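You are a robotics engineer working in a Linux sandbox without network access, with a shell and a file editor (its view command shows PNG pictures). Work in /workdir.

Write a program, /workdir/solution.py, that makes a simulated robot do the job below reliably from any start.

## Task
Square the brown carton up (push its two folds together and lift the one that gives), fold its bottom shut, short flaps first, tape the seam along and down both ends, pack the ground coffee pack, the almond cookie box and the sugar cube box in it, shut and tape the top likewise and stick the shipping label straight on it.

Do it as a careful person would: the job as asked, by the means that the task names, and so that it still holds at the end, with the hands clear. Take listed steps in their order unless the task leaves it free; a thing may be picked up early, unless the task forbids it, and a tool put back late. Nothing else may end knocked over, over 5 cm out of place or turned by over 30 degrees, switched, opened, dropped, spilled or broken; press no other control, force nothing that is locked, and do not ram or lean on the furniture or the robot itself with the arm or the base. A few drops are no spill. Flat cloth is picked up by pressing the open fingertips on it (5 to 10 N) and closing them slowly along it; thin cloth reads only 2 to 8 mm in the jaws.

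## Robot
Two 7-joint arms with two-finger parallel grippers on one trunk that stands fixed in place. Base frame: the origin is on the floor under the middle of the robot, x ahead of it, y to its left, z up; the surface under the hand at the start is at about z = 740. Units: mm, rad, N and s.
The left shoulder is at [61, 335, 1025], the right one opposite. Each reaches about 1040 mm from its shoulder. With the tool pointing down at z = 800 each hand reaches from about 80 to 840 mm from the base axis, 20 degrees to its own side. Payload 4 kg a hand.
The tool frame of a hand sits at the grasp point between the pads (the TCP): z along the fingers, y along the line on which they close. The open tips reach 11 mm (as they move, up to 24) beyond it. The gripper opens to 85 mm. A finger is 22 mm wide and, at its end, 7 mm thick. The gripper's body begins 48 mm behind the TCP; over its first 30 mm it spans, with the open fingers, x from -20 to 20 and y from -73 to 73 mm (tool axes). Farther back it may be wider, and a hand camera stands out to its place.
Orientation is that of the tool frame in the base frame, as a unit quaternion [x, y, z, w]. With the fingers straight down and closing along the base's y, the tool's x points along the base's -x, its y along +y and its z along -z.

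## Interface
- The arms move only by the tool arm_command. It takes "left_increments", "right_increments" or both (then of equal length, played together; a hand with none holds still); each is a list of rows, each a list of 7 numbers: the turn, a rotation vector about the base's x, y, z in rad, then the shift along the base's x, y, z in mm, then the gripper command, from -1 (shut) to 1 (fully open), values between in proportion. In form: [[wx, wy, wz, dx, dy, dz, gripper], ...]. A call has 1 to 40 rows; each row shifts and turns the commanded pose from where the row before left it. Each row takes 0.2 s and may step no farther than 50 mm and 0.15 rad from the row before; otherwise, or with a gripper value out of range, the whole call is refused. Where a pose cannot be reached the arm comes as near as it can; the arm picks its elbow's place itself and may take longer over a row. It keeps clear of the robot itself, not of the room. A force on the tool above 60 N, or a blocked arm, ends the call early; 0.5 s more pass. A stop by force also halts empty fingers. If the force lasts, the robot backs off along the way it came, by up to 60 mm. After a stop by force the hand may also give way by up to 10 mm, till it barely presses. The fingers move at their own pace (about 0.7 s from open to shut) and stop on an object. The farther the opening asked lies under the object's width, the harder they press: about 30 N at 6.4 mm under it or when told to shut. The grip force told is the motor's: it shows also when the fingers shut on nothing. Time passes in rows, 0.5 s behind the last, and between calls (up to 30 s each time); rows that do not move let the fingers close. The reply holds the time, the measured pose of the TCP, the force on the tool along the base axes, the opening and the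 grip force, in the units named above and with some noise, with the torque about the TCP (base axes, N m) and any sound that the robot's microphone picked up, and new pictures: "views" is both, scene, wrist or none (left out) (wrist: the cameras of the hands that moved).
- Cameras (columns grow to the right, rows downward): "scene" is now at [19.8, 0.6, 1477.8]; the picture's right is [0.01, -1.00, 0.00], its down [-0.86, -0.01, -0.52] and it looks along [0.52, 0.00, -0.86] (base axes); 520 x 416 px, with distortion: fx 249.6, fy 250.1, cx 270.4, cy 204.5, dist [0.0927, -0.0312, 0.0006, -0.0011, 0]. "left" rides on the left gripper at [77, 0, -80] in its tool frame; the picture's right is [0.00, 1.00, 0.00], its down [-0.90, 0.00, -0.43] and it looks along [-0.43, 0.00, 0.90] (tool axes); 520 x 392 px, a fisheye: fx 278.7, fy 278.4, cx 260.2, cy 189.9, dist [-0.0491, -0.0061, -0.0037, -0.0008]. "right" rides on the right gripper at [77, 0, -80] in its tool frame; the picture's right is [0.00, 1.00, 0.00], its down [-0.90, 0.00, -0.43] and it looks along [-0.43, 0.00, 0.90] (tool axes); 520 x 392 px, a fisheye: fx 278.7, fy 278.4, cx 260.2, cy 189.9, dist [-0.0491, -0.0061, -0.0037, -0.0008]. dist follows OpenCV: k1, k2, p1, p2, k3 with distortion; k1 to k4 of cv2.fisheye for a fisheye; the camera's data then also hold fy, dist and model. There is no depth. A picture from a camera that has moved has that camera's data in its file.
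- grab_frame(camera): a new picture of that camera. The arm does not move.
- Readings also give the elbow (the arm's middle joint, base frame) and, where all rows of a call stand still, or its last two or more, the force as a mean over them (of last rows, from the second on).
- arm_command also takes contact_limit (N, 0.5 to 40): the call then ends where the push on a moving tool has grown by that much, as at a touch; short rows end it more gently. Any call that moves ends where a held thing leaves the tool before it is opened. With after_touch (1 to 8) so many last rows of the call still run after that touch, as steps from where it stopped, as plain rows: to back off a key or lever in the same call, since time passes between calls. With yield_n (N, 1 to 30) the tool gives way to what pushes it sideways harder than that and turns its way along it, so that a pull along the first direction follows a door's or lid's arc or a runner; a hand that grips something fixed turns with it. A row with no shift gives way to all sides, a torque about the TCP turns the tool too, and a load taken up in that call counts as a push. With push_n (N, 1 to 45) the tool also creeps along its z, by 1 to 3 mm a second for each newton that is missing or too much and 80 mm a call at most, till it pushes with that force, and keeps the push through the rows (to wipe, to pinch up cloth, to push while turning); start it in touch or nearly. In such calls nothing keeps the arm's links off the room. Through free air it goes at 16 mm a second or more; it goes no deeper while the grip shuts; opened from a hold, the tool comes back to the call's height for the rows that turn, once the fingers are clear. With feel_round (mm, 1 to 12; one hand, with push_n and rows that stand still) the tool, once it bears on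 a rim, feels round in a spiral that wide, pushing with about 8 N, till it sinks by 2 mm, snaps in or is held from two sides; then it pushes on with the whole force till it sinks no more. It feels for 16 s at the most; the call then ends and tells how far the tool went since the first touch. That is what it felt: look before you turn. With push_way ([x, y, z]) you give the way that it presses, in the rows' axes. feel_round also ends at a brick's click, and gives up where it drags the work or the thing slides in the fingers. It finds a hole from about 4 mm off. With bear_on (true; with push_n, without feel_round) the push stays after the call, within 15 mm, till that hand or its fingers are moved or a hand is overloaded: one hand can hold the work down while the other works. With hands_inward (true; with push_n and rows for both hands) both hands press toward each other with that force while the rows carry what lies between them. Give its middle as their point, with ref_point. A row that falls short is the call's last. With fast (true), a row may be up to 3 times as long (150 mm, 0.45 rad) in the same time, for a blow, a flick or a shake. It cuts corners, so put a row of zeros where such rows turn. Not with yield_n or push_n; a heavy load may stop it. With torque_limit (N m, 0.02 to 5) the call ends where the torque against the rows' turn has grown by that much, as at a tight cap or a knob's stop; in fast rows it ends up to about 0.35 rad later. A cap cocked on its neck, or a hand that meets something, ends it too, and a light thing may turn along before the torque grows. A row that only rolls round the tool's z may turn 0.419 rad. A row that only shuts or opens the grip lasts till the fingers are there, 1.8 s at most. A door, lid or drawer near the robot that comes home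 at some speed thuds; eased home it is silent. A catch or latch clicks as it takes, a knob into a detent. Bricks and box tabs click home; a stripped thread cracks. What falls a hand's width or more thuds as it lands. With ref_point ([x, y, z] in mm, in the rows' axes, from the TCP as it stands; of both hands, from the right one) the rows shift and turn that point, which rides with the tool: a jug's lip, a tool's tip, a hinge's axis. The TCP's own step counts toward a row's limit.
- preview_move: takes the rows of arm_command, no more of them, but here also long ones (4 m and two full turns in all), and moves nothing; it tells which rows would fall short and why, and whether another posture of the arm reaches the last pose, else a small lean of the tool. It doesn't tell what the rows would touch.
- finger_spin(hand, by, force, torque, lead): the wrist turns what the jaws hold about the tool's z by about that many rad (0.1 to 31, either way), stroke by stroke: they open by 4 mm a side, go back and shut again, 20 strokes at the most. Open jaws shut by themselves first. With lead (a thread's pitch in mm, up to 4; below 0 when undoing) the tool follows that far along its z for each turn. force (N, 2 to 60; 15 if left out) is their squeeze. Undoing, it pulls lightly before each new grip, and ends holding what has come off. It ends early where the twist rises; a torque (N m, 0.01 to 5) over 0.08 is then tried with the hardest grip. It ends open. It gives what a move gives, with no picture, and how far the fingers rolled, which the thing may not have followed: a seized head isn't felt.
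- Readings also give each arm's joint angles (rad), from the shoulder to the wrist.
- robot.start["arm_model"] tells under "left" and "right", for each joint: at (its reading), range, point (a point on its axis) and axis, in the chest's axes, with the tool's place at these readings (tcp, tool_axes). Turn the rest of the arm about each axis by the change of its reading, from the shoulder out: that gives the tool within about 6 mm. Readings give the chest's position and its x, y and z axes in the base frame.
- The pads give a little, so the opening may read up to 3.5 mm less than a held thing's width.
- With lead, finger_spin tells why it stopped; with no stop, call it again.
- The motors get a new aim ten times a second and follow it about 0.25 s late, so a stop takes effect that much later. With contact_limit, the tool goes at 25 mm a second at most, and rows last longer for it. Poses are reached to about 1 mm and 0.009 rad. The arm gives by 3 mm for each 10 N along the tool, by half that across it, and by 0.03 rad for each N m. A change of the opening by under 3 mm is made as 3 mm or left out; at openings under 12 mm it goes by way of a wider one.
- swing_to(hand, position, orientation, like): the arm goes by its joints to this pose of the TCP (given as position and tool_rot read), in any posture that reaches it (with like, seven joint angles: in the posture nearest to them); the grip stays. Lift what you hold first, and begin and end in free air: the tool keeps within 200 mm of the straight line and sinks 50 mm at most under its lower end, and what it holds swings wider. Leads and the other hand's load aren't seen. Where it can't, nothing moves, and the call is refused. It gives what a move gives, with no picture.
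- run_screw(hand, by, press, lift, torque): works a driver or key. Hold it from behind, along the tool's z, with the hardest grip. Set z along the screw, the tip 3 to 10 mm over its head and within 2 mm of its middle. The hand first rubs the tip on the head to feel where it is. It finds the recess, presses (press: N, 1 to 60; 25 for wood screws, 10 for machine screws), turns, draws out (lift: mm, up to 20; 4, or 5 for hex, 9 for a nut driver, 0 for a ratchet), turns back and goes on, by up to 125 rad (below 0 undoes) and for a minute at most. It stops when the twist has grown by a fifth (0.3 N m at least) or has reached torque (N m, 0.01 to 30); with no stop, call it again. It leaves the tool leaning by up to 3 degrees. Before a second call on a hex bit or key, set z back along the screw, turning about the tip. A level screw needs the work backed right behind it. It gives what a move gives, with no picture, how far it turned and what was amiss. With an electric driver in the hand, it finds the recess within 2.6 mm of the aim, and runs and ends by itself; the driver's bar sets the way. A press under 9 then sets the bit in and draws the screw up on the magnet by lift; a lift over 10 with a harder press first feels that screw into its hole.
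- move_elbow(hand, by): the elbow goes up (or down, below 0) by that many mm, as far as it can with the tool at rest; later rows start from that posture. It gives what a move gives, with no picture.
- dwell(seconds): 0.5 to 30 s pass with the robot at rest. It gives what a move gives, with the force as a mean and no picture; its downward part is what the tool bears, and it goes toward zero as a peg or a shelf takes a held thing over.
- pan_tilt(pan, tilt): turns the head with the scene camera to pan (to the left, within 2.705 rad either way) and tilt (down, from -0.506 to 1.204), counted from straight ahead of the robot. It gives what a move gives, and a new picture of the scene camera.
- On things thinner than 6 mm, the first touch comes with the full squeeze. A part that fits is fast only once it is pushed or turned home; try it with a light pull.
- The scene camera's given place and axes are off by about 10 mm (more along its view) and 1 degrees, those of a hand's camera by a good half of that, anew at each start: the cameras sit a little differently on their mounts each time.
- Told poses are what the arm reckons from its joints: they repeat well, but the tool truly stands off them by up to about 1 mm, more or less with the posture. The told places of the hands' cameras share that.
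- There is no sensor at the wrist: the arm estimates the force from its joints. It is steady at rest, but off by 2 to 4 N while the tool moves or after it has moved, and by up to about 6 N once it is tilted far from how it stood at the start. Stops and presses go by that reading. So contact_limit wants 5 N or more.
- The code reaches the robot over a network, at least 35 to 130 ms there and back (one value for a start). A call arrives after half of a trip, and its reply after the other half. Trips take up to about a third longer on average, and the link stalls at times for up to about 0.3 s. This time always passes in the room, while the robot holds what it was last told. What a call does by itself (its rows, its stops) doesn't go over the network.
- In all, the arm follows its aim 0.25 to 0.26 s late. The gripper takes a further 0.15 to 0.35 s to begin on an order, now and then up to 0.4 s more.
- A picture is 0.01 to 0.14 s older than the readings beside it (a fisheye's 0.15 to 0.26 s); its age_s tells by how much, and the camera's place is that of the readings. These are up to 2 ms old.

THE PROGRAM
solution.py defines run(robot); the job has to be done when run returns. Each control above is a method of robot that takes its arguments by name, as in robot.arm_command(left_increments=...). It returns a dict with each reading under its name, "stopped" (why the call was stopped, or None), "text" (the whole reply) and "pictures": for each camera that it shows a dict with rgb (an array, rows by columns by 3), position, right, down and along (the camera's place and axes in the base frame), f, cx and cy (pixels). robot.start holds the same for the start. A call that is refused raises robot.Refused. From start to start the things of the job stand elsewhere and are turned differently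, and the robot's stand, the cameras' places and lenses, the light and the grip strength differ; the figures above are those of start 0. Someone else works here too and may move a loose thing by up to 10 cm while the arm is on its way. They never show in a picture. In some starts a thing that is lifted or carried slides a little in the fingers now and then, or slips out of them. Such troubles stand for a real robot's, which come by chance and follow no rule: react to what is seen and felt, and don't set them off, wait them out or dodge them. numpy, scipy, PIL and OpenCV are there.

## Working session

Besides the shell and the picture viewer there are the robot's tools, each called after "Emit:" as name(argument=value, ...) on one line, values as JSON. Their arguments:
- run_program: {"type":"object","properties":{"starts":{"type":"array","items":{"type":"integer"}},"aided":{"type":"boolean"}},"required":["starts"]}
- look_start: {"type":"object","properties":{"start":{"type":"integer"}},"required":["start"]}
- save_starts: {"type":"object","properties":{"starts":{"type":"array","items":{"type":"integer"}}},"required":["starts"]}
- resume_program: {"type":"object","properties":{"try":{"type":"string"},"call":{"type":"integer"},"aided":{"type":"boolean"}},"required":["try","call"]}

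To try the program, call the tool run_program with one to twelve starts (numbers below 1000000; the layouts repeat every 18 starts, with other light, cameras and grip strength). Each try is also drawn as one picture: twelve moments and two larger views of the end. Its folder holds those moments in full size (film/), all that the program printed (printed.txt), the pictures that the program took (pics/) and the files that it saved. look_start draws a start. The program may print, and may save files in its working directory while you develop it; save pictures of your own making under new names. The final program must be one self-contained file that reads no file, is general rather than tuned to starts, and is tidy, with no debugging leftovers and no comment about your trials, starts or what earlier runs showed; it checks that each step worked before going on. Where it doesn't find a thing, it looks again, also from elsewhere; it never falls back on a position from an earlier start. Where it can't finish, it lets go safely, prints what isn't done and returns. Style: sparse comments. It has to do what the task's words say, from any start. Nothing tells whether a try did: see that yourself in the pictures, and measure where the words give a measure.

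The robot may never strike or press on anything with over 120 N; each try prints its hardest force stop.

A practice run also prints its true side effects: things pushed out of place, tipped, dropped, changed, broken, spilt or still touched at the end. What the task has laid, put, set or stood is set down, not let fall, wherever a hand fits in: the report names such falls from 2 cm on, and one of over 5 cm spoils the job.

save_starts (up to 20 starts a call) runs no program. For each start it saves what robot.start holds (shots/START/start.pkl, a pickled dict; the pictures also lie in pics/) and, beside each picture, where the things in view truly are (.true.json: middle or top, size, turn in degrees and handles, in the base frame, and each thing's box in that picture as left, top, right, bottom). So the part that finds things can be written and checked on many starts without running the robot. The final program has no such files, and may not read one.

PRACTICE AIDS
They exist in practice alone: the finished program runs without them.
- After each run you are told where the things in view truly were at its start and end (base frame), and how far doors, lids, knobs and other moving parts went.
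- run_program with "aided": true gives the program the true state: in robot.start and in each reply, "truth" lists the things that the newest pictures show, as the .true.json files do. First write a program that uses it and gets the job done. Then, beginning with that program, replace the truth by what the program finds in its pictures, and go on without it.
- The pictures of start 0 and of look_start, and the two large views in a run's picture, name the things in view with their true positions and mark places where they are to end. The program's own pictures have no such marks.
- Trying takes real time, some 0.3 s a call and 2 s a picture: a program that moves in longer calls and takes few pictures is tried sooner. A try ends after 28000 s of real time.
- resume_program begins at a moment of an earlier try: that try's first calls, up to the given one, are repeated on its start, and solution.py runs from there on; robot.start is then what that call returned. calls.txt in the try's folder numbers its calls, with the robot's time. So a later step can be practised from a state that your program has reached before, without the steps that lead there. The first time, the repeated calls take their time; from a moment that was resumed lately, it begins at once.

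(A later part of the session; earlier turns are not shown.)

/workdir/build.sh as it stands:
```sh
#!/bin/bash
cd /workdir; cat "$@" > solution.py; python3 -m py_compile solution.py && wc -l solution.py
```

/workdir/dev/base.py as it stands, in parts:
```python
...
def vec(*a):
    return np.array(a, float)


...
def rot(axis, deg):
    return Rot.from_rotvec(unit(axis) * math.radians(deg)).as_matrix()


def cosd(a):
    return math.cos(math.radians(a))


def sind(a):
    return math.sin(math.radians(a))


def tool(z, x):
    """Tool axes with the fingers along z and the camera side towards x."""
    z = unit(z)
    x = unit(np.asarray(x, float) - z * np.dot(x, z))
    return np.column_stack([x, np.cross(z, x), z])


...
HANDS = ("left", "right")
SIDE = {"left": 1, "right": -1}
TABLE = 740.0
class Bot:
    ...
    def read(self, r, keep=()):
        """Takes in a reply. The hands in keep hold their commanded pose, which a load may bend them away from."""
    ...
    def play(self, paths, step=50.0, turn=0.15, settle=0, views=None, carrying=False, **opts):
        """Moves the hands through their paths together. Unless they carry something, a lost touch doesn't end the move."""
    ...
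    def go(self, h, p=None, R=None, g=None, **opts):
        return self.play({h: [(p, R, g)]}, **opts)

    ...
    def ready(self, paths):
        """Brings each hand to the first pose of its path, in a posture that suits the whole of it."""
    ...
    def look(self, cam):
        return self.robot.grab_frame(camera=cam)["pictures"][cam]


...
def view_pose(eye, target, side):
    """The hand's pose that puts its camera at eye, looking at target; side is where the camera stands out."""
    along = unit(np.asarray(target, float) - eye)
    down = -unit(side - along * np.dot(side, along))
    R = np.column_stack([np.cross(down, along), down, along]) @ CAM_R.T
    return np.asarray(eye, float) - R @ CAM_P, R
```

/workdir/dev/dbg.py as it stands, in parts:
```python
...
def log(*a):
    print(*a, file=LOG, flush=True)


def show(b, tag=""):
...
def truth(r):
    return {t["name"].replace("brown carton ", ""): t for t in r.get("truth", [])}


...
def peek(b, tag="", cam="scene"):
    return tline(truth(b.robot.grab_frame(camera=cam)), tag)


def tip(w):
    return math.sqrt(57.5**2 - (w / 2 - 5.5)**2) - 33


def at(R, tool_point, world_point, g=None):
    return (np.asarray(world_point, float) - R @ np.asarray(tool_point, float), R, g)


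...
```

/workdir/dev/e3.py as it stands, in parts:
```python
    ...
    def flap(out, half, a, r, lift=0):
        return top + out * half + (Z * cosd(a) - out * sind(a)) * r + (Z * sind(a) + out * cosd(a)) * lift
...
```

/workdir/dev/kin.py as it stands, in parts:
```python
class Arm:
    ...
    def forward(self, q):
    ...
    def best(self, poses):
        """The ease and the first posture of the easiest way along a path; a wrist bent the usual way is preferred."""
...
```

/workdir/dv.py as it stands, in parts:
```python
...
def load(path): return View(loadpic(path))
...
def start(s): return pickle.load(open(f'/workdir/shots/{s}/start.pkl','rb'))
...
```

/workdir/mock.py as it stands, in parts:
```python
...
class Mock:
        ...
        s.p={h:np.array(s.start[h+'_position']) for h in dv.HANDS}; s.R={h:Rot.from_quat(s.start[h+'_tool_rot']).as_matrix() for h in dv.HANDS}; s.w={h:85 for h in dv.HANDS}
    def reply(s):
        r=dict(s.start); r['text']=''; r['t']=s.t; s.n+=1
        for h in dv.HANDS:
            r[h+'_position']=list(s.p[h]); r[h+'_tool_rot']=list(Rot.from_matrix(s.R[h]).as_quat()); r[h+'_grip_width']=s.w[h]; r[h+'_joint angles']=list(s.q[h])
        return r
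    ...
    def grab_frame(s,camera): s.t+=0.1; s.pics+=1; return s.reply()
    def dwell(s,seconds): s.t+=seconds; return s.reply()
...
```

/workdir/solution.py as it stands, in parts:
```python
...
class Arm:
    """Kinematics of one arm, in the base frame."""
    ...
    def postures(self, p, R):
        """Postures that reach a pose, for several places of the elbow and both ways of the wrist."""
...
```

View /workdir/runs/017_start22/film.png

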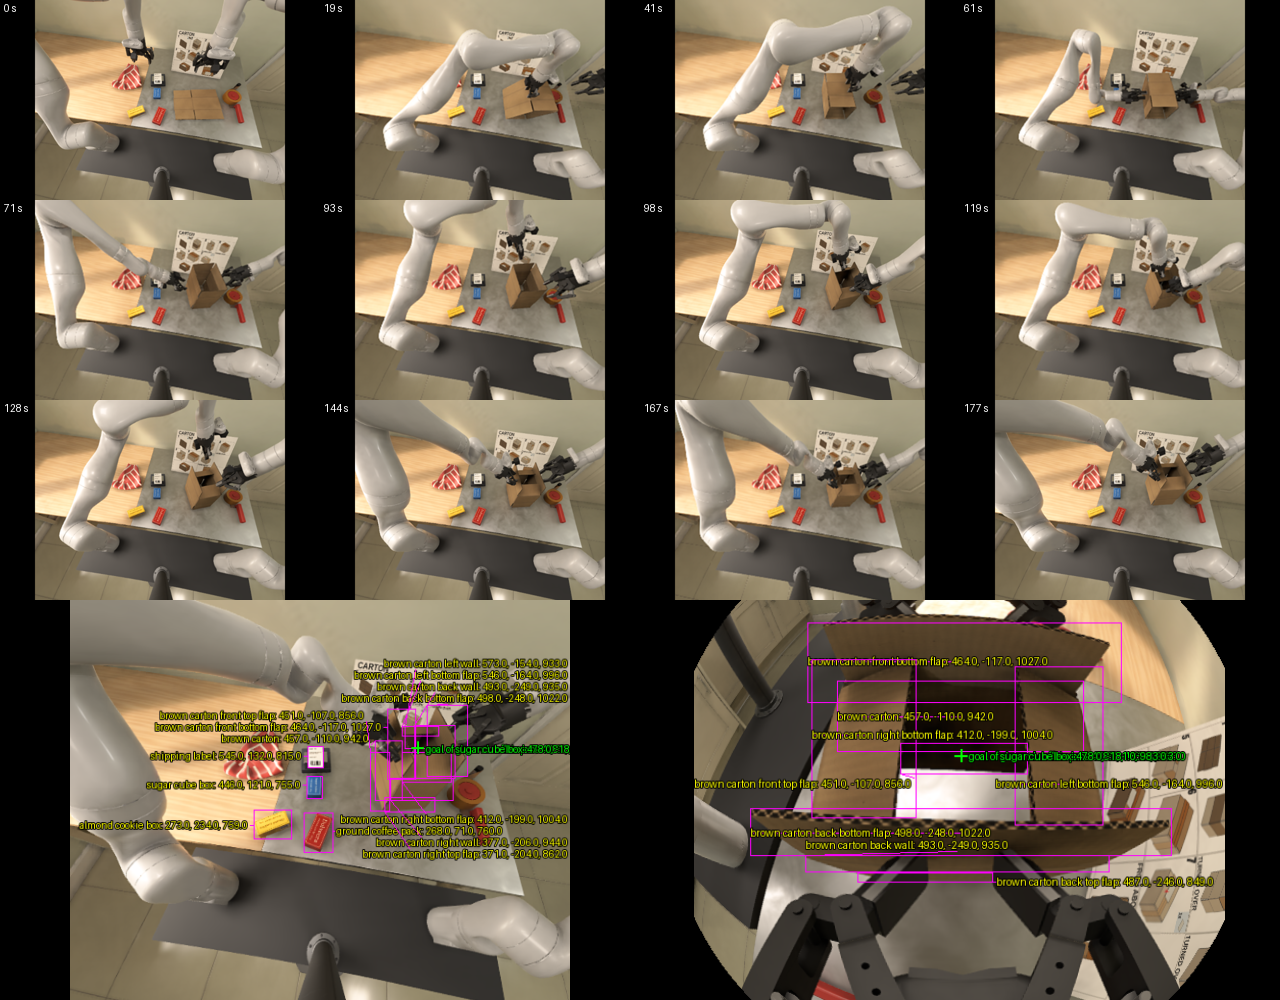

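```bash
cd /workdir
cat > dev/e4.py <<'E'


def touch_pose(R, point, n, w):
    """The pose in which the fingertips, pushing along n, just touch the plane through point."""
    reach = 11 * abs(R[:, 0] @ n) + (w / 2 + 7) * abs(R[:, 1] @ n)
    return at(R, (0, 0, tip(w)), point - n * reach, w)


def flap_pose(R, hinge, out, w, a, lift=0, r=46):
    n = -Z * sind(a) - out * cosd(a)
    return touch_pose(R, hinge + (Z * cosd(a) - out * sind(a)) * r - n * (4 + lift), n, w)


def shifted(pose, d):
    return (pose[0] + d, *pose[1:])


def shut_flaps(b, c, e1, rim):
    e2 = np.cross(Z, e1)
    top = c + Z * rim
    out = {h: e2 * SIDE[h] for h in HANDS}
    short = {"right": (tool(-Z + e1 * 0.2 + e2 * 0.35, -e2), top - Z * 4 - e1 * 100, -e1, 0), "left": (tool(-Z - e2 * 0.4, e2), top - Z * 4 + e1 * 100, e1, 0)}
    b.ready({h: [shifted(flap_pose(*v, 0, 22), Z * 60 + out[h] * 40), flap_pose(*v, 0, 22), flap_pose(*v, 50), flap_pose(*v, 105)] for h, v in short.items()}); show(b, "ready")
    b.play({h: [shifted(flap_pose(*v, 0, 22), Z * 50), flap_pose(*v, 0, 22)] for h, v in short.items()}); show(b, "outside")
    b.play({h: [flap_pose(*v, a) for a in (0, 15, 30, 45, 60, 75, 90, 102, 112)] for h, v in short.items()}, step=14, settle=8); show(b, "short")
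    peek(b)
    long = {h: (tool(-Z - out[h] * 1.2, out[h]), top + out[h] * 70, out[h], 60) for h in HANDS}
    press = at(tool(-Z, -e2), (0, 0, 11), top - e2 * 38, 85)
    b.play({"left": [flap_pose(*short["left"], 70), shifted(flap_pose(*short["left"], 60), Z * 75), shifted(flap_pose(*long["left"], 0, 30), Z * 60), flap_pose(*long["left"], 0, 20)],
            "right": [flap_pose(*short["right"], 70), shifted(flap_pose(*short["right"], 60), Z * 75), shifted(press, Z * 100), shifted(press, Z * 50)]}, step=40, settle=1); show(b, "over")
    peek(b)
    b.go("right", press[0] - Z * 20, step=14, settle=2); show(b, "pressed")
    peek(b)
    b.play({"left": [flap_pose(*long["left"], a) for a in range(0, 91, 15)] + [flap_pose(*long["left"], 90, -3)]}, step=14, settle=2); show(b, "long 1")
    peek(b)
    b.play({"right": [shifted(press, Z * 100), shifted(flap_pose(*long["right"], 0, 30), Z * 60), flap_pose(*long["right"], 0, 20)]}); show(b, "round")
    peek(b)
    b.play({"right": [flap_pose(*long["right"], a) for a in range(0, 91, 15)] + [flap_pose(*long["right"], 90, -3)]}, step=14, settle=8); show(b, "long 2")
    peek(b)
    span = at(tool(-Z, e1), (0, 0, 11), top + Z * 4 - e1 * 45, 85)
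    b.play({"left": [flap_pose(*long["left"], 60), shifted(flap_pose(*long["left"], 45), Z * 40), shifted(span, Z * 90 + e2 * 40)],
            "right": [flap_pose(*long["right"], 60), shifted(flap_pose(*long["right"], 45), Z * 40), (top + Z * 130 - e2 * 200, tool(-Z, e1))]}); show(b, "off")
    peek(b)
    b.play({"left": [shifted(span, Z * 50)]})
    b.go("left", span[0] - Z * 8, step=12, settle=3); show(b, "span")
    peek(b)


def gun_axes(u, th):
    xg, yg = -Z * cosd(th) + u * sind(th), -u * cosd(th) - Z * sind(th)
    return np.column_stack([xg, yg, np.cross(xg, yg)])


def grip_in_gun(tau):
    return vec(-43, -17, 1), rot(Y, -tau) @ tool(-Z, X)


def measure(b):
    for cam in ("right", "scene"):
        t = truth(b.robot.grab_frame(camera=cam)).get("red tape gun")
        if t:
            break
    R, p = b.R["right"], b.p["right"]
    c, h = R.T @ (vec(*t["centre"]) - p), R.T @ (vec(*t["handles"][0]) - p)
    d = c - h
    tau = math.degrees(math.atan2(d[2], d[0]))
    Rg = grip_in_gun(tau)[1]
    pg = -Rg @ c
    log("   gun tau %.1f grip at" % tau, np.round(pg), "tilt", t["tilt"], "d", np.round(d))
    return vec(pg[0], -17, pg[2]), Rg


def fetch(b):
    G, c = rot(Z, 3), vec(461, -443, 769)
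    pg, Rg = grip_in_gun(0)
    g, R = c + G @ pg, G @ Rg
    b.play({"right": [(g + Z * 150, R, 50), (g + Z * 20,)]}, settle=1); show(b, "over gun")
    b.go("right", g, step=8, settle=1); show(b, "at gun")
    b.go("right", g=0, settle=5); show(b, "gripped")
    b.play({"right": [(g + Z * 100,), (g + Z * 300,)]}, step=30, settle=3, carrying=True); show(b, "lifted")
    return measure(b)


def run(robot):
    b = Bot(robot)
    c, e1 = vec(480, -190, TABLE), rot(Z, 15)[:, 0]
    e2 = np.cross(Z, e1)
    b.play({h: [(b.p[h] + Z * 150 + e2 * SIDE[h] * 20,)] for h in HANDS}); show(b, "up")
    shut_flaps(b, c, e1, 172)
    pg, Rg = fetch(b)
    A = gun_axes(-e1, 0)
    roller = c + e1 * 150 + Z * 200
    pose = (roller + A @ (pg - vec(141, -50, 0)), A @ Rg)
    b.play({"right": [shifted(pose, -e2 * 150), pose]}, settle=2, carrying=True); show(b, "nose down")
    measure(b)
    peek(b)
E
./build.sh dev/base.py dev/cam.py dev/kin.py dev/dbg.py dev/e4.py; python3 mock.py 4; grep -A1 "ready" tmp/log.txt | cut -c1-130; grep "^        q" runs/016_start22/log.txt | sed -n '18,19p'
```

```text
442 solution.py
start 4
   ready right -1.00 0.60 [-0.82 -0.02 -0.6   1.99 -0.43  1.19 -0.89]
   ready left -1.00 0.45 [ 0.22  0.97 -1.2   0.81 -2.36 -1.38  0.33]
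ready t=7.2 |l 596,-108,1037 F0.0,0.0,0.0 w0 |r 359,-272,1036 F0.0,0.0,0.0 w0
        q 0.22,0.97,-1.20,0.81,-2.36,-1.38,0.33 e242,373,1402 g0 | -0.82,-0.02,-0.60,1.99,-0.43,1.19,-0.89 e186,-355,1426 g0
        q 0.29,0.42,-0.56,1.45,0.22,1.34,0.45 e222,289,1411 g0 | -0.43,0.95,-0.05,1.29,-0.67,1.59,-0.69 e369,-477,1269 g0
        q 0.29,0.42,-0.56,1.45,0.22,1.34,0.45 e222,289,1411 g0 | -0.27,0.39,-0.55,1.38,0.20,1.43,-0.01 e210,-377,1415 g0Traceback (most recent call last):
  File "/workdir/mock.py", line 46, in <module>
    r=Mock(n); print('start',n); m.run(r); print('  t=%.0f calls=%d pics=%d'%(r.t,r.n,r.pics))
                                 ~~~~~^^^
  File "/workdir/solution.py", line 436, in run
    pg, Rg = fetch(b)
             ~~~~~^^^
  File "/workdir/solution.py", line 427, in fetch
    return measure(b)
  File "/workdir/solution.py", line 410, in measure
    c, h = R.T @ (vec(*t["centre"]) - p), R.T @ (vec(*t["handles"][0]) - p)
                       ~^^^^^^^^^^
TypeError: 'NoneType' object is not subscriptable
```

```bash
cd /workdir && grep -A1 "^free" runs/016_start22/log.txt | tail -1; python3 - <<'E'
s=open('mock.py').read()
s=s.replace("r=Mock(n); print","r=Mock(n); r.resume(os.environ.get('Q')); print")
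s=s.replace("    def reply(s):","""    def resume(s,Q):
        if not Q: return
        for h,t in zip(dv.HANDS,Q.split('|')):
            s.q[h]=np.array([float(x) for x in t.split()[0].split(',')]); s.p[h],s.R[h]=s.arm[h].forward(s.q[h])[:2]
        arm=s.start; s.start=s.reply()
    def reply(s):""")
open('mock.py','w').write(s)
E
Q="$(grep -A1 '^free' runs/016_start22/log.txt | tail -1 | sed 's/^ *q //')" python3 mock.py 40; grep -A1 "ready" tmp/log.txt | cut -c1-130
```

```text
        q -0.23,0.88,-0.93,2.10,-2.53,0.21,0.41 e371,412,1297 g0 | -0.43,0.95,-0.05,1.29,-0.67,1.59,-0.69 e369,-477,1270 g0
start 40
  call 27 run 440 right UNREACHABLE [3, 4, 6, 7] [ 735. -433. 1124.] [-0.51  1.25 -3.05  0.03  1.52  2.03  3.05]
  t=45 calls=29 pics=11
   ready right 0.70 0.70 None
   ready left 0.46 0.46 None
ready t=3.0 |l 596,-108,1037 F0.0,0.0,0.0 w0 |r 359,-272,1036 F0.0,0.0,0.0 w0
        q 0.25,0.92,-1.04,0.82,-2.52,-1.33,0.38 e275,355,1386 g0 | -0.26,-0.03,-0.06,2.00,-0.42,1.18,-0.91 e234,-415,1398 g0
```

Emit:
resume_program(try="016_start22", call=37, aided=true)

```text
start 22: the program ran to its end; ended at 117 s after 28 calls; force stops 0; side effects: coffee carton back bottom is still touched; coffee carton front bottom is still touched; gp gun is still touched; picture: runs/018_start22/film.png
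truly, at the start (base frame, mm): brown carton middle [401.0, -117.0, 742.0], turned -80.0 degrees; ground coffee pack middle [268.0, 71.0, 760.0], turned 168.0 degrees; brown carton inside top [357.0, -125.0, 813.0], turned -80.0 degrees; almond cookie box middle [273.0, 234.0, 759.0], turned 123.0 degrees; sugar cube box middle [446.0, 121.0, 755.0], turned -172.0 degrees; shipping label middle [545.0, 132.0, 815.0], turned -78.0 degrees; label feeder middle [574.0, 138.0, 777.0], turned -78.0 degrees; red napkin middle [552.0, 371.0, 748.0], its own corners [[522.0, 498.0, 741.0], [591.0, 316.0, 754.0], [569.0, 418.0, 755.0], [680.0, 365.0, 749.0]], 36% lying open; brown carton left wall middle [396.0, -87.0, 748.0], turned to 2.0 degrees (shut 90.0, open 0.0); brown carton left top flap middle [477.0, -73.0, 748.0], turned to 0.0 degrees (shut 90.0, open 0.0); brown carton front top flap middle [486.0, -101.0, 742.0], turned to 0.0 degrees (shut 90.0, open 0.0); brown carton back wall middle [426.0, -254.0, 751.0], turned to 178.0 degrees (shut 90.0, open 0.0); brown carton back top flap middle [511.0, -239.0, 751.0], turned to 0.0 degrees (shut 90.0, open 0.0); brown carton left bottom flap middle [315.0, -102.0, 748.0], turned to 0.0 degrees (shut 90.0, open 0.0); brown carton front bottom flap middle [316.0, -132.0, 742.0], turned to 0.0 degrees (shut 90.0, open 0.0); brown carton back bottom flap middle [341.0, -270.0, 751.0], turned to 0.0 degrees (shut 90.0, open 0.0)
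truly, at the end (base frame, mm): brown carton middle [471.0, -116.0, 861.0], turned -164.0 degrees; ground coffee pack middle [268.0, 71.0, 760.0], turned 168.0 degrees; almond cookie box middle [273.0, 234.0, 759.0], turned 123.0 degrees; sugar cube box middle [446.0, 121.0, 755.0], turned -172.0 degrees; shipping label middle [545.0, 132.0, 815.0], turned -78.0 degrees; brown carton right bottom flap middle [429.0, -201.0, 909.0], turned to 89.4 degrees (shut 90.0, open 0.0); brown carton front bottom flap middle [480.0, -149.0, 918.0], turned to 80.5 degrees (shut 90.0, open 0.0); brown carton back bottom flap middle [506.0, -219.0, 920.0], turned to 77.2 degrees (shut 90.0, open 0.0); brown carton right wall middle [395.0, -212.0, 861.0], turned to 92.2 degrees (shut 90.0, open 0.0); red tape gun middle [595.0, -372.0, 1060.0], turned -18.0 degrees; brown carton left bottom flap middle [557.0, -167.0, 909.0], turned to 89.3 degrees (shut 90.0, open 0.0); brown carton right top flap middle [395.0, -212.0, 779.0], turned to 0.2 degrees (shut 90.0, open 0.0); brown carton left wall middle [591.0, -156.0, 861.0], turned to 92.2 degrees (shut 90.0, open 0.0); brown carton front top flap middle [471.0, -116.0, 775.0], turned to 0.7 degrees (shut 90.0, open 0.0); brown carton left top flap middle [591.0, -156.0, 779.0], turned to 0.0 degrees (shut 90.0, open 0.0); carton leaflet middle [790.0, -172.0, 873.0], turned -94.0 degrees
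truly, parts that move: brown carton left wall turns from 90 (shut) to 0 (open) degrees: 2 at the start, 2 to 92.6 on the way, 92.2 at the end; brown carton left top flap turns from 90 (shut) to 0 (open) degrees: 0 at the start, 0 to 0 on the way, 0 at the end; brown carton front top flap turns from 90 (shut) to 0 (open) degrees: 0 at the start, 0 to 11.1 on the way, 0.7 at the end; brown carton back wall turns from 90 (shut) to 0 (open) degrees: 178 at the start, 87.4 to 178 on the way, 87.8 at the end; brown carton back top flap turns from 90 (shut) to 0 (open) degrees: 0 at the start, -0.3 to 6.9 on the way, 0.7 at the end; brown carton left bottom flap turns from 90 (shut) to 0 (open) degrees: 0 at the start, 0 to 102.3 on the way, 89.3 at the end; brown carton front bottom flap turns from 90 (shut) to 0 (open) degrees: 0 at the start, -1.4 to 85.6 on the way, 80.5 at the end; brown carton back bottom flap turns from 90 (shut) to 0 (open) degrees: 0 at the start, -1.5 to 85.8 on the way, 77.2 at the end
```

```bash
cd /workdir && ./lg 018_start22 2 80 190; ls runs/018_start22/pics | tail -4
```

```text
   ready right 0.71 0.71 None
   ready left 0.44 0.44 None
ready t=74.7 |l 595,-108,1036 F-1.3,0.3,-0.4 w0 |r 358,-272,1036 F-1.2,0.5,2.5 w0
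outside t=76.0 |l 606,-147,977 F-1.4,-0.6,-0.7 w0 |r 349,-232,976 F-0.6,0.8,1.7 w0
short t=80.2 |l 530,-168,926 F1.0,0.9,4.5 w0 |r 428,-213,925 F-2.8,0.1,8.4 w0
   T  c=454,-123,861 yaw=-160.0 tilt=90 bb=-2 bw=88 lb=102 lw=92 rb=104 rw=92
over t=83.5 |l 449,-78,970 F-0.7,0.7,0.1 w60 |r 490,-228,973 F-0.1,0.1,1.3 w85
   T  c=454,-123,861 yaw=-160.0 tilt=90 bb=-2 bw=88 lb=55 lw=92 rb=57 rw=92
pressed t=85.7 |l 450,-78,970 F-0.6,0.6,0.3 w60 |r 490,-228,906 F0.1,-0.0,8.3 w86
   T  c=463,-120,861 yaw=-158.0 tilt=90 bb=-2 bw=88 lb=98 lw=92 rb=113 rw=92
long 1 t=89.2 |l 474,-153,942 F1.9,1.1,11.5 w61 |r 490,-228,905 F-0.0,1.2,5.4 w86
   T  c=475,-135,861 yaw=-163.0 tilt=90 bt=7 bw=87 fb=71 lb=98 lw=93 rb=110 rw=93
round t=92.3 |l 474,-153,941 F1.2,1.5,9.7 w61 |r 510,-303,970 F0.0,1.2,2.5 w60
   T  c=474,-135,861 yaw=-163.0 tilt=90 bt=3 bw=87 fb=74 lb=88 lw=93 rb=89 rw=93
long 2 t=97.0 |l 470,-152,936 F-1.3,4.4,5.1 w60 |r 491,-229,936 F-1.2,-5.2,10.3 w61
   T  c=471,-116,860 yaw=-164.0 tilt=90 bb=86 bw=87 fb=86 ft=11 lb=90 lw=93 rb=90 rw=93
off t=100.8 |l 426,-164,1017 F-0.7,-0.9,-0.9 w85 |r 531,-383,1043 F0.2,0.0,1.7 w60
   T  c=471,-115,861 yaw=-164.0 tilt=90 bb=45 bw=88 fb=47 ft=2 lb=88 lw=92 rb=88 rw=92
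span t=104.2 |l 437,-203,928 F-1.1,-1.3,11.7 w88 |r 531,-382,1043 F0.2,0.1,1.9 w60
   T  c=471,-115,861 yaw=-164.0 tilt=90 bb=77 bw=88 fb=80 lb=89 lw=92 rb=89 rw=92
over gun t=106.6 |l 437,-203,928 F-1.3,-1.5,11.2 w88 |r 418,-463,790 F-2.4,1.9,4.3 w50
at gun t=108.0 |l 437,-203,928 F-1.3,-1.5,11.2 w88 |r 419,-462,770 F1.6,1.6,3.6 w50
gripped t=110.5 |l 437,-203,928 F-1.3,-1.5,11.2 w88 |r 419,-462,770 F1.2,0.2,5.0 w22
lifted t=114.0 |l 437,-203,928 F-1.4,-1.5,11.2 w88 |r 419,-462,1069 F-0.8,0.9,-1.6 w22
   gun tau 34.9 grip at [-57. -18.  -7.] tilt 35 d [ 77. -17.  53.]
nose down t=116.2 |l 437,-203,928 F-1.6,-1.1,11.5 w88 |r 553,-374,1103 F-2.1,0.8,-1.5 w22
      >> right hand out of reach, approached as far as the arm can: row 6 (row 6: joint 6 at its end (1 is at the shoulder); short by 19.0 mm and 0.087 rad)
   gun tau 34.4 grip at [-57. -17.  -7.] tilt 61 d [ 77. -17.  53.]
   T  c=471,-116,861 yaw=-164.0 tilt=90 bb=77 fb=80 lb=89 lw=92 rb=89 rw=92
078_right.json
078_right.png
080_scene.json
080_scene.png
```

View /workdir/runs/018_start22/film.png

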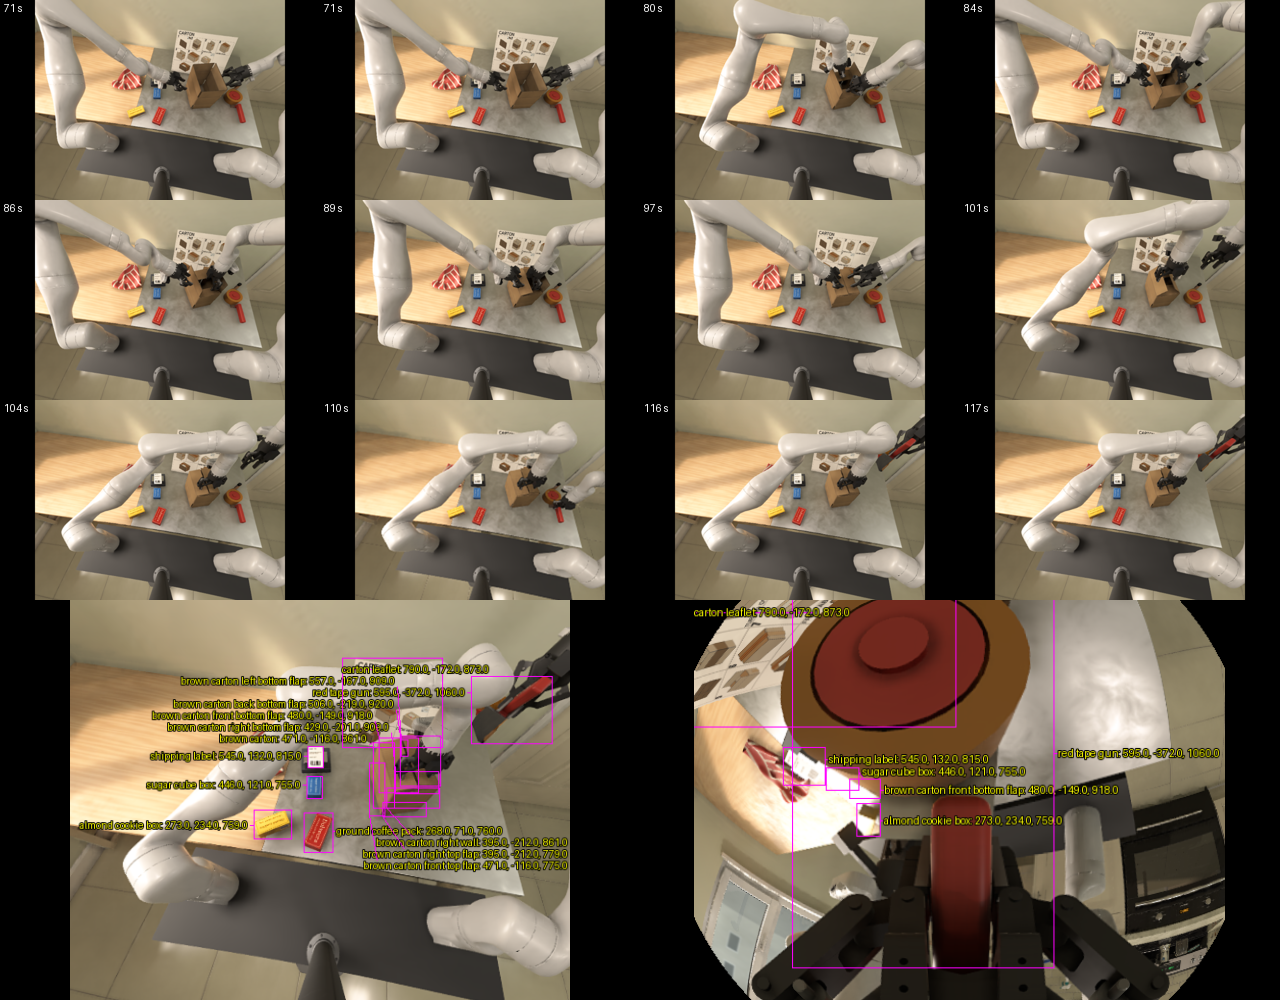

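```bash
cd /workdir
tail -5 runs/018_start22/calls.txt; cp dev/e4.py dev/e5.py; python3 - <<'E'
s=open('/workdir/dev/e5.py').read()
a=s.index("def run(robot)")
s=s[:a]+'''def run(robot):
    b = Bot(robot)
    b.grip["right"], b.grip["left"] = 0, 85
    c, e1 = vec(491, -185, TABLE), rot(Z, 16)[:, 0]
    e2 = np.cross(Z, e1)
    b.go("left", vec(437, -203, 912), step=4, settle=3); show(b, "span")
    peek(b)
    pg, Rg = vec(-57, -17, -7), grip_in_gun(35)[1]
    top = 176

    def pose(x, z, th, y=0):
        A = gun_axes(-e1, th)
        return c + e1 * x + e2 * y + Z * z + A @ (pg - vec(141, -50, 0)), A @ Rg

    for th in (10, 0, -10, -20):
        path = [pose(150, 230, th, -130), pose(150, 210, th), pose(116, top - 50, th), pose(116, top + 12, th), pose(0, top + 12, -10), pose(-116, top + 12, -40), pose(-116, top - 50, -45)]
        ease = b.arm["right"].best(path)[0]
        log("th", th, ease)
        if ease > 0.1:
            break
    b.ready({"right": path}); show(b, "ready")
    b.play({"right": [path[1], pose(135, top - 50, th)]}, step=30, settle=2, carrying=True); show(b, "before wall")
    pg, Rg = measure(b)
    b.play({"right": [pose(126, top - 50, th), pose(108, top - 50, th)]}, step=4, contact_limit=6); show(b, "touch")
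    wall = (b.p["right"] - pose(0, top - 50, th)[0]) @ e1
    log("wall", wall)
    d = 5
    b.play({"right": [pose(wall - d, top - 50, th)]}, step=3, settle=5); show(b, "press")
    b.look("left")
    b.play({"right": [pose(wall - d, top, th)]}, step=6, settle=2); show(b, "up")
    b.look("left")
    r = 12.5 - d
    b.play({"right": [pose(wall - 12.5 + r * cosd(a), top + r * sind(a), th) for a in (30, 60, 90)] + [pose(wall - 30, top + r, th)]}, step=4, settle=2); show(b, "on top")
    b.look("left")
    peek(b)
    pg, Rg = measure(b)
    side = at(tool(-Z - e2 * 0.9, e2), (0, 0, tip(85)), c + e2 * 60 + Z * (top + 7), 85)
    up = b.p["left"] + Z * 40
    b.ready({"left": [(up, b.R["left"])]})
    mid = (up + e2 * 100 + Z * 10 - e1 * 30, tool(-Z - e2 * 0.5, e1))
    b.play({"left": [mid]}); show(b, "left off")
    peek(b)
    b.ready({"left": [shifted(side, Z * 40 + e2 * 50), side]})
    b.play({"left": [shifted(side, Z * 15), shifted(side, -Z * 10)]}, step=10, settle=2); show(b, "side")
    peek(b)
    for x, t in ((40, th), (-30, -10), (-90, -15)):
        b.play({"right": [pose(x, top + r, t)]}, step=8, settle=2); show(b, "lay")
        peek(b)
    b.look("left")
    b.look("right")
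'''
open('/workdir/dev/e5.py','w').write(s)
E
./build.sh dev/base.py dev/cam.py dev/kin.py dev/dbg.py dev/e5.py
sed 's/pg, Rg = measure(b)/pass/' solution.py > tmp/s.py; cp solution.py tmp/keep.py; cp tmp/s.py solution.py
Q="$(grep -A1 '^lifted' runs/018_start22/log.txt | tail -1 | sed 's/^ *q //')" python3 mock.py 40; cp tmp/keep.py solution.py; grep  "ready\|^th" tmp/log.txt | cut -c1-130
```

```text
61 114.0 s arm_command
62 114.1 s grab_frame
63 116.2 s arm_command
64 116.3 s grab_frame
65 116.5 s grab_frame
479 solution.py
start 40
  t=34 calls=28 pics=12
th 10 -1.0
th 0 -1.0
th -10 -1.0
th -20 0.40896941647867413
   ready right 0.21 0.41 [-0.62  1.   -1.2   0.67 -0.08  1.72 -1.34]
ready t=5.4 |l 437,-203,912 F0.0,0.0,0.0 w85 |r 634,-272,1167 F0.0,0.0,0.0 w0
   ready left -0.05 -0.05 [ 0.68  1.12 -1.2   0.68  1.02  1.7  -1.58]
   ready left 0.48 0.48 None
```

```bash
cd /workdir && cat > tmp/k1.py <<'E'
import sys; sys.path.insert(0,'/workdir')
import os; os.chdir('/workdir/tmp')
import pickle
exec(open('/workdir/solution.py').read())
st=pickle.load(open('/workdir/shots/22/start.pkl','rb')); arm=Arm(st,'right')
for tau,pg in ((35,vec(-57,-17,-7)),(0,vec(-43,-17,1))):
  Rg=grip_in_gun(tau)[1]
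  for yaw in (0,16,30,45):
    c,e1=vec(491,-185,740),rot(Z,yaw)[:,0]
    out=[]
    for x,z,ths in ((116,126,(45,30,15,0,-15)),(116,188,(30,15,0,-15)),(-116,126,(-30,-45,-60))):
      row=[]
      for th in ths:
        A=gun_axes(-e1,th); p=c+e1*x+Z*z+A@(pg-vec(141,-50,0))
        row.append('%d:%.2f'%(th,max([arm.ease(q) for q in arm.postures(p,A@Rg)]+[-1])))
      out.append(' '.join(row))
    print(tau,yaw,' | '.join(out))
E
python3 tmp/k1.py
```

```text
35 0 45:-1.00 30:-1.00 15:0.70 0:1.12 -15:1.12 | 30:-1.00 15:0.30 0:1.13 -15:1.10 | -30:0.24 -45:-1.00 -60:-1.00
35 16 45:-1.00 30:-1.00 15:-1.00 0:0.92 -15:1.12 | 30:-1.00 15:-1.00 0:0.62 -15:1.13 | -30:1.00 -45:0.41 -60:0.00
35 30 45:-1.00 30:-1.00 15:-1.00 0:0.29 -15:1.13 | 30:-1.00 15:-1.00 0:-1.00 -15:0.87 | -30:1.12 -45:1.12 -60:1.01
35 45 45:-1.00 30:-1.00 15:-1.00 0:-1.00 -15:0.56 | 30:-1.00 15:-1.00 0:-1.00 -15:0.28 | -30:0.88 -45:0.99 -60:1.04
0 0 45:0.62 30:0.85 15:0.98 0:1.09 -15:1.11 | 30:0.91 15:1.01 0:1.08 -15:1.12 | -30:0.63 -45:0.29 -60:0.06
0 16 45:-1.00 30:-1.00 15:0.65 0:0.81 -15:0.96 | 30:-1.00 15:0.60 0:0.87 -15:0.93 | -30:1.09 -45:1.10 -60:1.08
0 30 45:-1.00 30:-1.00 15:-1.00 0:0.23 -15:0.53 | 30:-1.00 15:-1.00 0:0.15 -15:0.47 | -30:0.92 -45:0.89 -60:0.83
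0 45 45:-1.00 30:-1.00 15:-1.00 0:-1.00 -15:-1.00 | 30:-1.00 15:-1.00 0:-1.00 -15:-1.00 | -30:0.23 -45:0.20 -60:0.18
```

```bash
cd /workdir && python3 - <<'E'
s=open('/workdir/dev/e5.py').read()
s=s.replace("for th in (10, 0, -10, -20):","for th in (0, -5, -10, -20):")
s=s.replace("pose(150, 230, th, -130), pose(150, 210, th),","pose(130, 230, -20, -130), pose(145, 200, -20),")
open('/workdir/dev/e5.py','w').write(s)
E
./build.sh dev/base.py dev/cam.py dev/kin.py dev/dbg.py dev/e5.py
sed 's/pg, Rg = measure(b)/pass/' solution.py > tmp/s.py; cp solution.py tmp/keep.py; cp tmp/s.py solution.py
Q="$(grep -A1 '^lifted' runs/018_start22/log.txt | tail -1 | sed 's/^ *q //')" python3 mock.py 40; cp tmp/keep.py solution.py; grep  "ready\|^th" tmp/log.txt | cut -c1-130
```

```text
479 solution.py
start 40
  t=36 calls=28 pics=12
th 0 0.40931907849112514
   ready right 0.25 0.41 [-0.69  0.97 -1.2   0.79 -0.11  1.67 -1.32]
ready t=5.4 |l 437,-203,912 F0.0,0.0,0.0 w85 |r 615,-278,1167 F0.0,0.0,0.0 w0
   ready left -0.05 -0.05 [ 0.68  1.12 -1.2   0.68  1.02  1.7  -1.58]
   ready left 0.48 0.48 None
```

Emit:
resume_program(try="018_start22", call=62, aided=true)

```text
start 22: the program ran to its end; ended at 156 s after 29 calls; force stops 0; side effects: coffee carton front bottom is still touched; gp gun is still touched; picture: runs/019_start22/film.png
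truly, at the start (base frame, mm): brown carton middle [401.0, -117.0, 742.0], turned -80.0 degrees; ground coffee pack middle [268.0, 71.0, 760.0], turned 168.0 degrees; brown carton inside top [357.0, -125.0, 813.0], turned -80.0 degrees; almond cookie box middle [273.0, 234.0, 759.0], turned 123.0 degrees; sugar cube box middle [446.0, 121.0, 755.0], turned -172.0 degrees; shipping label middle [545.0, 132.0, 815.0], turned -78.0 degrees; label feeder middle [574.0, 138.0, 777.0], turned -78.0 degrees; red napkin middle [552.0, 371.0, 748.0], its own corners [[522.0, 498.0, 741.0], [591.0, 316.0, 754.0], [569.0, 418.0, 755.0], [680.0, 365.0, 749.0]], 36% lying open; brown carton left wall middle [396.0, -87.0, 748.0], turned to 2.0 degrees (shut 90.0, open 0.0); brown carton left top flap middle [477.0, -73.0, 748.0], turned to 0.0 degrees (shut 90.0, open 0.0); brown carton front top flap middle [486.0, -101.0, 742.0], turned to 0.0 degrees (shut 90.0, open 0.0); brown carton back wall middle [426.0, -254.0, 751.0], turned to 178.0 degrees (shut 90.0, open 0.0); brown carton back top flap middle [511.0, -239.0, 751.0], turned to 0.0 degrees (shut 90.0, open 0.0); brown carton left bottom flap middle [315.0, -102.0, 748.0], turned to 0.0 degrees (shut 90.0, open 0.0); brown carton front bottom flap middle [316.0, -132.0, 742.0], turned to 0.0 degrees (shut 90.0, open 0.0); brown carton back bottom flap middle [341.0, -270.0, 751.0], turned to 0.0 degrees (shut 90.0, open 0.0)
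truly, at the end (base frame, mm): brown carton middle [472.0, -119.0, 861.0], turned -164.0 degrees; ground coffee pack middle [268.0, 71.0, 760.0], turned 168.0 degrees; brown carton inside top [491.0, -188.0, 906.0], turned -164.0 degrees; almond cookie box middle [273.0, 234.0, 759.0], turned 123.0 degrees; sugar cube box middle [446.0, 121.0, 755.0], turned -172.0 degrees; shipping label middle [545.0, 132.0, 815.0], turned -78.0 degrees; brown carton front bottom flap middle [482.0, -154.0, 912.0], turned to 90.3 degrees (shut 90.0, open 0.0); red tape gun middle [415.0, -206.0, 1075.0], turned 16.0 degrees; brown carton right bottom flap middle [430.0, -204.0, 908.0], turned to 90.0 degrees (shut 90.0, open 0.0); brown carton left bottom flap middle [558.0, -171.0, 908.0], turned to 90.0 degrees (shut 90.0, open 0.0); brown carton back bottom flap middle [507.0, -221.0, 912.0], turned to 90.3 degrees (shut 90.0, open 0.0); brown carton right wall middle [396.0, -216.0, 861.0], turned to 92.2 degrees (shut 90.0, open 0.0); brown carton left wall middle [592.0, -160.0, 861.0], turned to 92.2 degrees (shut 90.0, open 0.0); brown carton front top flap middle [471.0, -118.0, 775.0], turned to -2.4 degrees (shut 90.0, open 0.0); brown carton right top flap middle [396.0, -216.0, 779.0], turned to 0.2 degrees (shut 90.0, open 0.0); label feeder middle [574.0, 138.0, 777.0], turned -78.0 degrees
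truly, parts that move: brown carton left wall turns from 90 (shut) to 0 (open) degrees: 2 at the start, 2 to 92.6 on the way, 92.2 at the end; brown carton left top flap turns from 90 (shut) to 0 (open) degrees: 0 at the start, 0 to 0 on the way, 0 at the end; brown carton front top flap turns from 90 (shut) to 0 (open) degrees: 0 at the start, -2.4 to 11.1 on the way, -2.4 at the end; brown carton back wall turns from 90 (shut) to 0 (open) degrees: 178 at the start, 87.4 to 178 on the way, 87.8 at the end; brown carton back top flap turns from 90 (shut) to 0 (open) degrees: 0 at the start, -0.3 to 6.9 on the way, 1.2 at the end; brown carton left bottom flap turns from 90 (shut) to 0 (open) degrees: 0 at the start, 0 to 102.3 on the way, 90 at the end; brown carton front bottom flap turns from 90 (shut) to 0 (open) degrees: 0 at the start, -1.4 to 90.3 on the way, 90.3 at the end; brown carton back bottom flap turns from 90 (shut) to 0 (open) degrees: 0 at the start, -1.5 to 90.3 on the way, 90.3 at the end
```

```bash
cd /workdir && ./lg 019_start22 1 80 150; cat > mont.py <<'E'
import sys,glob,cv2,numpy as np
run=sys.argv[1]; names=sys.argv[2:]
ims=[]
for n in names:
    crop=None
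    if ':' in n: n,c=n.split(':'); crop=[int(x) for x in c.split(',')]
    im=cv2.imread(glob.glob(f'/workdir/runs/{run}/pics/{n}*.png')[0])
    if crop: im=im[crop[1]:crop[3],crop[0]:crop[2]]
    s=330/im.shape[0]; ims.append(cv2.resize(im,None,fx=s,fy=s,interpolation=cv2.INTER_CUBIC if s>1 else cv2.INTER_AREA)[:330])
rows=[np.hstack(ims[i:i+3]) for i in range(0,len(ims),3)]
W=max(r.shape[1] for r in rows)
cv2.imwrite('/workdir/tmp/m.png',np.vstack([np.pad(r,((0,0),(0,W-r.shape[1]),(0,0))) for r in rows]))
E
ls runs/019_start22/pics | grep png | tail -14 | tr '\n' ' '
```

```text
span t=116.4 |l 437,-203,921 F-2.0,-1.5,23.5 w88 |r 419,-462,1069 F-0.8,0.7,-1.6 w22
   T  c=471,-116,861 yaw=-164.0 tilt=90 bb=90 bt=2 bw=88 fb=90 lw=92 rb=90 rw=92
th 0 0.41039285866096264
   ready right 0.25 0.41 [-0.69  0.97 -1.2   0.79 -0.11  1.67 -1.32]
ready t=122.9 |l 437,-203,921 F-1.9,-1.5,23.6 w88 |r 614,-277,1168 F-0.4,0.7,-1.3 w22
before wall t=125.8 |l 437,-203,921 F-2.1,-1.2,23.5 w88 |r 651,-132,1064 F-0.9,1.1,-1.0 w22
   gun tau 34.2 grip at [-58. -17.  -6.] tilt 89 d [ 78. -18.  53.]
touch t=128.2 heard=rip |l 437,-203,921 F-2.2,-1.2,23.8 w88 |r 626,-140,1065 F3.6,3.0,-3.5 w22
      >> heard: rip
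wall 109.73733201815229
press t=130.2 |l 437,-203,921 F-2.3,-1.2,23.7 w88 |r 624,-140,1065 F3.6,2.6,-4.1 w22
up t=133.3 heard=rip |l 437,-203,921 F-2.3,-1.3,23.6 w88 |r 623,-141,1117 F3.0,2.5,0.5 w23
      >> heard: rip
on top t=136.1 heard=rip |l 437,-203,921 F-2.0,-1.5,23.5 w88 |r 597,-148,1125 F2.0,2.4,6.1 w22
      >> heard: rip
   T  c=471,-116,861 yaw=-164.0 tilt=90 bb=90 bw=88 fb=90 lb=90 lw=92 rb=90 rw=92
   gun tau 33.3 grip at [-58. -18.  -6.] tilt 89 d [ 78. -19.  51.]
   ready left -0.07 -0.06 [ 0.69  1.11 -1.2   0.65  1.02  1.72 -1.56]
left off t=139.3 |l 380,-114,963 F0.1,0.1,0.9 w85 |r 598,-148,1125 F1.8,2.2,7.3 w22
   T  c=471,-116,861 yaw=-164.0 tilt=90 bb=90 bw=88 fb=90 lb=90 lw=92 rb=90 rw=92
   ready left 0.50 0.50 None
side t=145.3 |l 474,-122,928 F0.1,1.9,23.4 w86 |r 596,-149,1125 F1.0,1.2,6.8 w22
   T  c=472,-119,861 yaw=-164.0 tilt=90 bb=90 bw=88 fb=90 ft=-2 lb=90 lw=92 rb=90 rw=92
lay t=147.5 heard=rip |l 474,-122,928 F0.3,1.1,23.4 w86 |r 558,-159,1125 F1.8,2.0,4.3 w22
      >> heard: rip
   T  c=472,-119,861 yaw=-164.0 tilt=90 bb=90 bw=88 fb=90 ft=-2 lb=90 lw=92 rb=90 rw=92
lay t=151.5 heard=rip, rip |l 474,-122,928 F0.3,0.5,23.2 w86 |r 458,-188,1127 F1.0,2.2,5.8 w22
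      >> heard: rip, rip
   T  c=472,-119,861 yaw=-164.0 tilt=90 bb=90 bw=88 fb=90 ft=-2 lb=90 lw=92 rb=90 rw=92
lay t=154.9 heard=rip, rip |l 474,-122,928 F0.2,0.5,23.2 w86 |r 383,-208,1126 F0.9,2.1,4.1 w22
      >> heard: rip, rip
   T  c=472,-119,861 yaw=-164.0 tilt=90 bb=90 bw=88 fb=90 ft=-2 lb=90 lw=92 rb=90 rw=92
083_scene.png 088_right.png 092_left.png 094_left.png 096_left.png 097_scene.png 098_right.png 101_scene.png 104_scene.png 106_scene.png 108_scene.png 110_scene.png 111_left.png 112_right.png 
```

```bash
cd /workdir && python3 mont.py 019_start22 096_left 101_scene:260,90,440,250 110_scene:260,90,440,250 111_left 112_right 088_right
```

```text
(no output)
```

View /workdir/tmp/m.png

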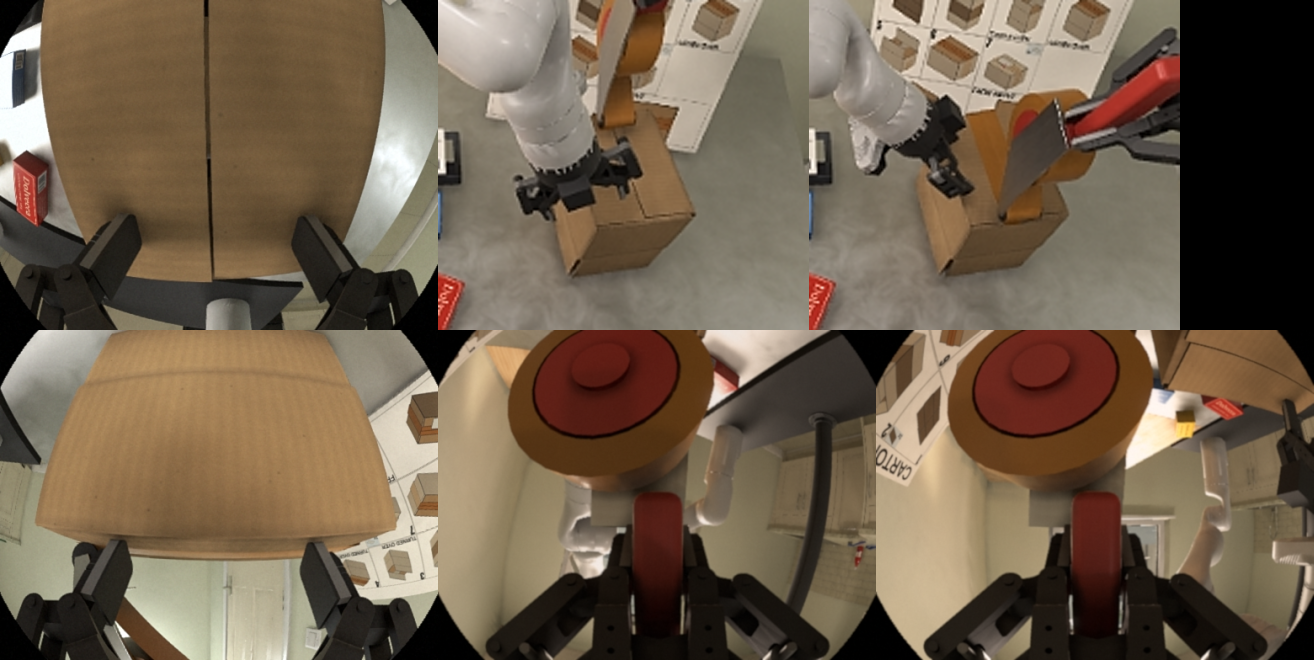

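```bash
cd /workdir
tail -3 runs/019_start22/calls.txt; cp dev/e5.py dev/e6.py; python3 - <<'E'
s=open('/workdir/dev/e6.py').read()
a=s.index("def run(robot)")
s=s[:a]+'''def run(robot):
    b = Bot(robot)
    b.grip["right"], b.grip["left"] = 0, 85
    c, e1 = vec(491.5, -188, TABLE), rot(Z, 16)[:, 0]
    e2 = np.cross(Z, e1)
    pg, Rg = measure(b)
    top = 176

    def pose(x, z, th, y=3):
        A = gun_axes(-e1, th)
        return c + e1 * x + e2 * y + Z * z + A @ (pg - vec(141, -50, 0)), A @ Rg

    def where(tag):
        show(b, tag)
        A = b.R["right"] @ Rg.T
        p = b.p["right"] + A @ (vec(141, -50, 0) - pg) - c
        log("   roller %.1f %.1f %.1f th %.1f" % (p @ e1, p @ e2, p[2], math.degrees(math.atan2(-A[:, 0] @ e1, -A[2, 0]))))

    where("start")
    r = 7.5
    b.play({"right": [pose(-100, top + r, -48)]}, step=8, settle=2); where("tilted")
    b.play({"right": [pose(-104 - (r - 2) * sind(a), top + r * cosd(a), -48) for a in (0, 30, 60, 90)]}, step=4, settle=2); where("corner")
    peek(b)
    b.play({"right": [pose(-104 - r + 2, top - 68, -48)]}, step=7, settle=2); where("down")
    peek(b)
    for th in (-42, -37, -32):
        b.play({"right": [pose(-104 - r + 2, top - 68, th)]}, step=7, settle=3); where("cut %d" % th)
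        peek(b)
    b.play({"right": [pose(-125, top - 72, -32)]}, step=5, settle=2); where("pull")
    peek(b)
    b.play({"right": [pose(-150, top - 72, -32)]}, step=5, settle=2); where("pull")
    peek(b)
    b.play({"right": [pose(-150, top - 50, -32, -120)]}, step=15, settle=2); where("away")
    peek(b)
    b.play({"left": [(b.p["left"] + Z * 30 + e2 * 40,), (b.p["left"] + Z * 100 + e2 * 150,)]}); show(b, "left off")
    peek(b)
    for eye in (c + e1 * 10 + Z * 400, c + e1 * 200 + e2 * 150 + Z * 260):
        p, R = view_pose(eye, c + Z * 150 + e1 * (eye - c) @ e1 * e1 * 0 if False else c + Z * 150 + e1 * 0.45 * ((eye - c) @ e1), -e2 + Z * 0.5)
        b.ready({"left": [(p, R)]}); show(b, "view")
        b.robot.dwell(seconds=0.5)
        b.look("left")
'''
s=s.replace("c + Z * 150 + e1 * (eye - c) @ e1 * e1 * 0 if False else ","")
open('/workdir/dev/e6.py','w').write(s)
E
./build.sh dev/base.py dev/cam.py dev/kin.py dev/dbg.py dev/e6.py
sed 's/pg, Rg = measure(b)/pg, Rg = vec(-57, -17, -7), grip_in_gun(35)[1]/' solution.py > tmp/s.py; cp solution.py tmp/keep.py; cp tmp/s.py solution.py
Q="$(grep -A1 '^lay' runs/019_start22/log.txt | tail -1 | sed 's/^ *q //')" python3 mock.py 40; cp tmp/keep.py solution.py; grep  "ready\|^th" tmp/log.txt | cut -c1-130
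```

```text
89 155.1 s grab_frame
90 155.3 s grab_frame
91 155.4 s grab_frame
470 solution.py
start 40
  t=30 calls=27 pics=11
   ready left 0.11 0.60 [ 0.41  0.64 -0.6   1.2   0.16  0.99  0.4 ]
   ready left 0.62 0.62 None
```

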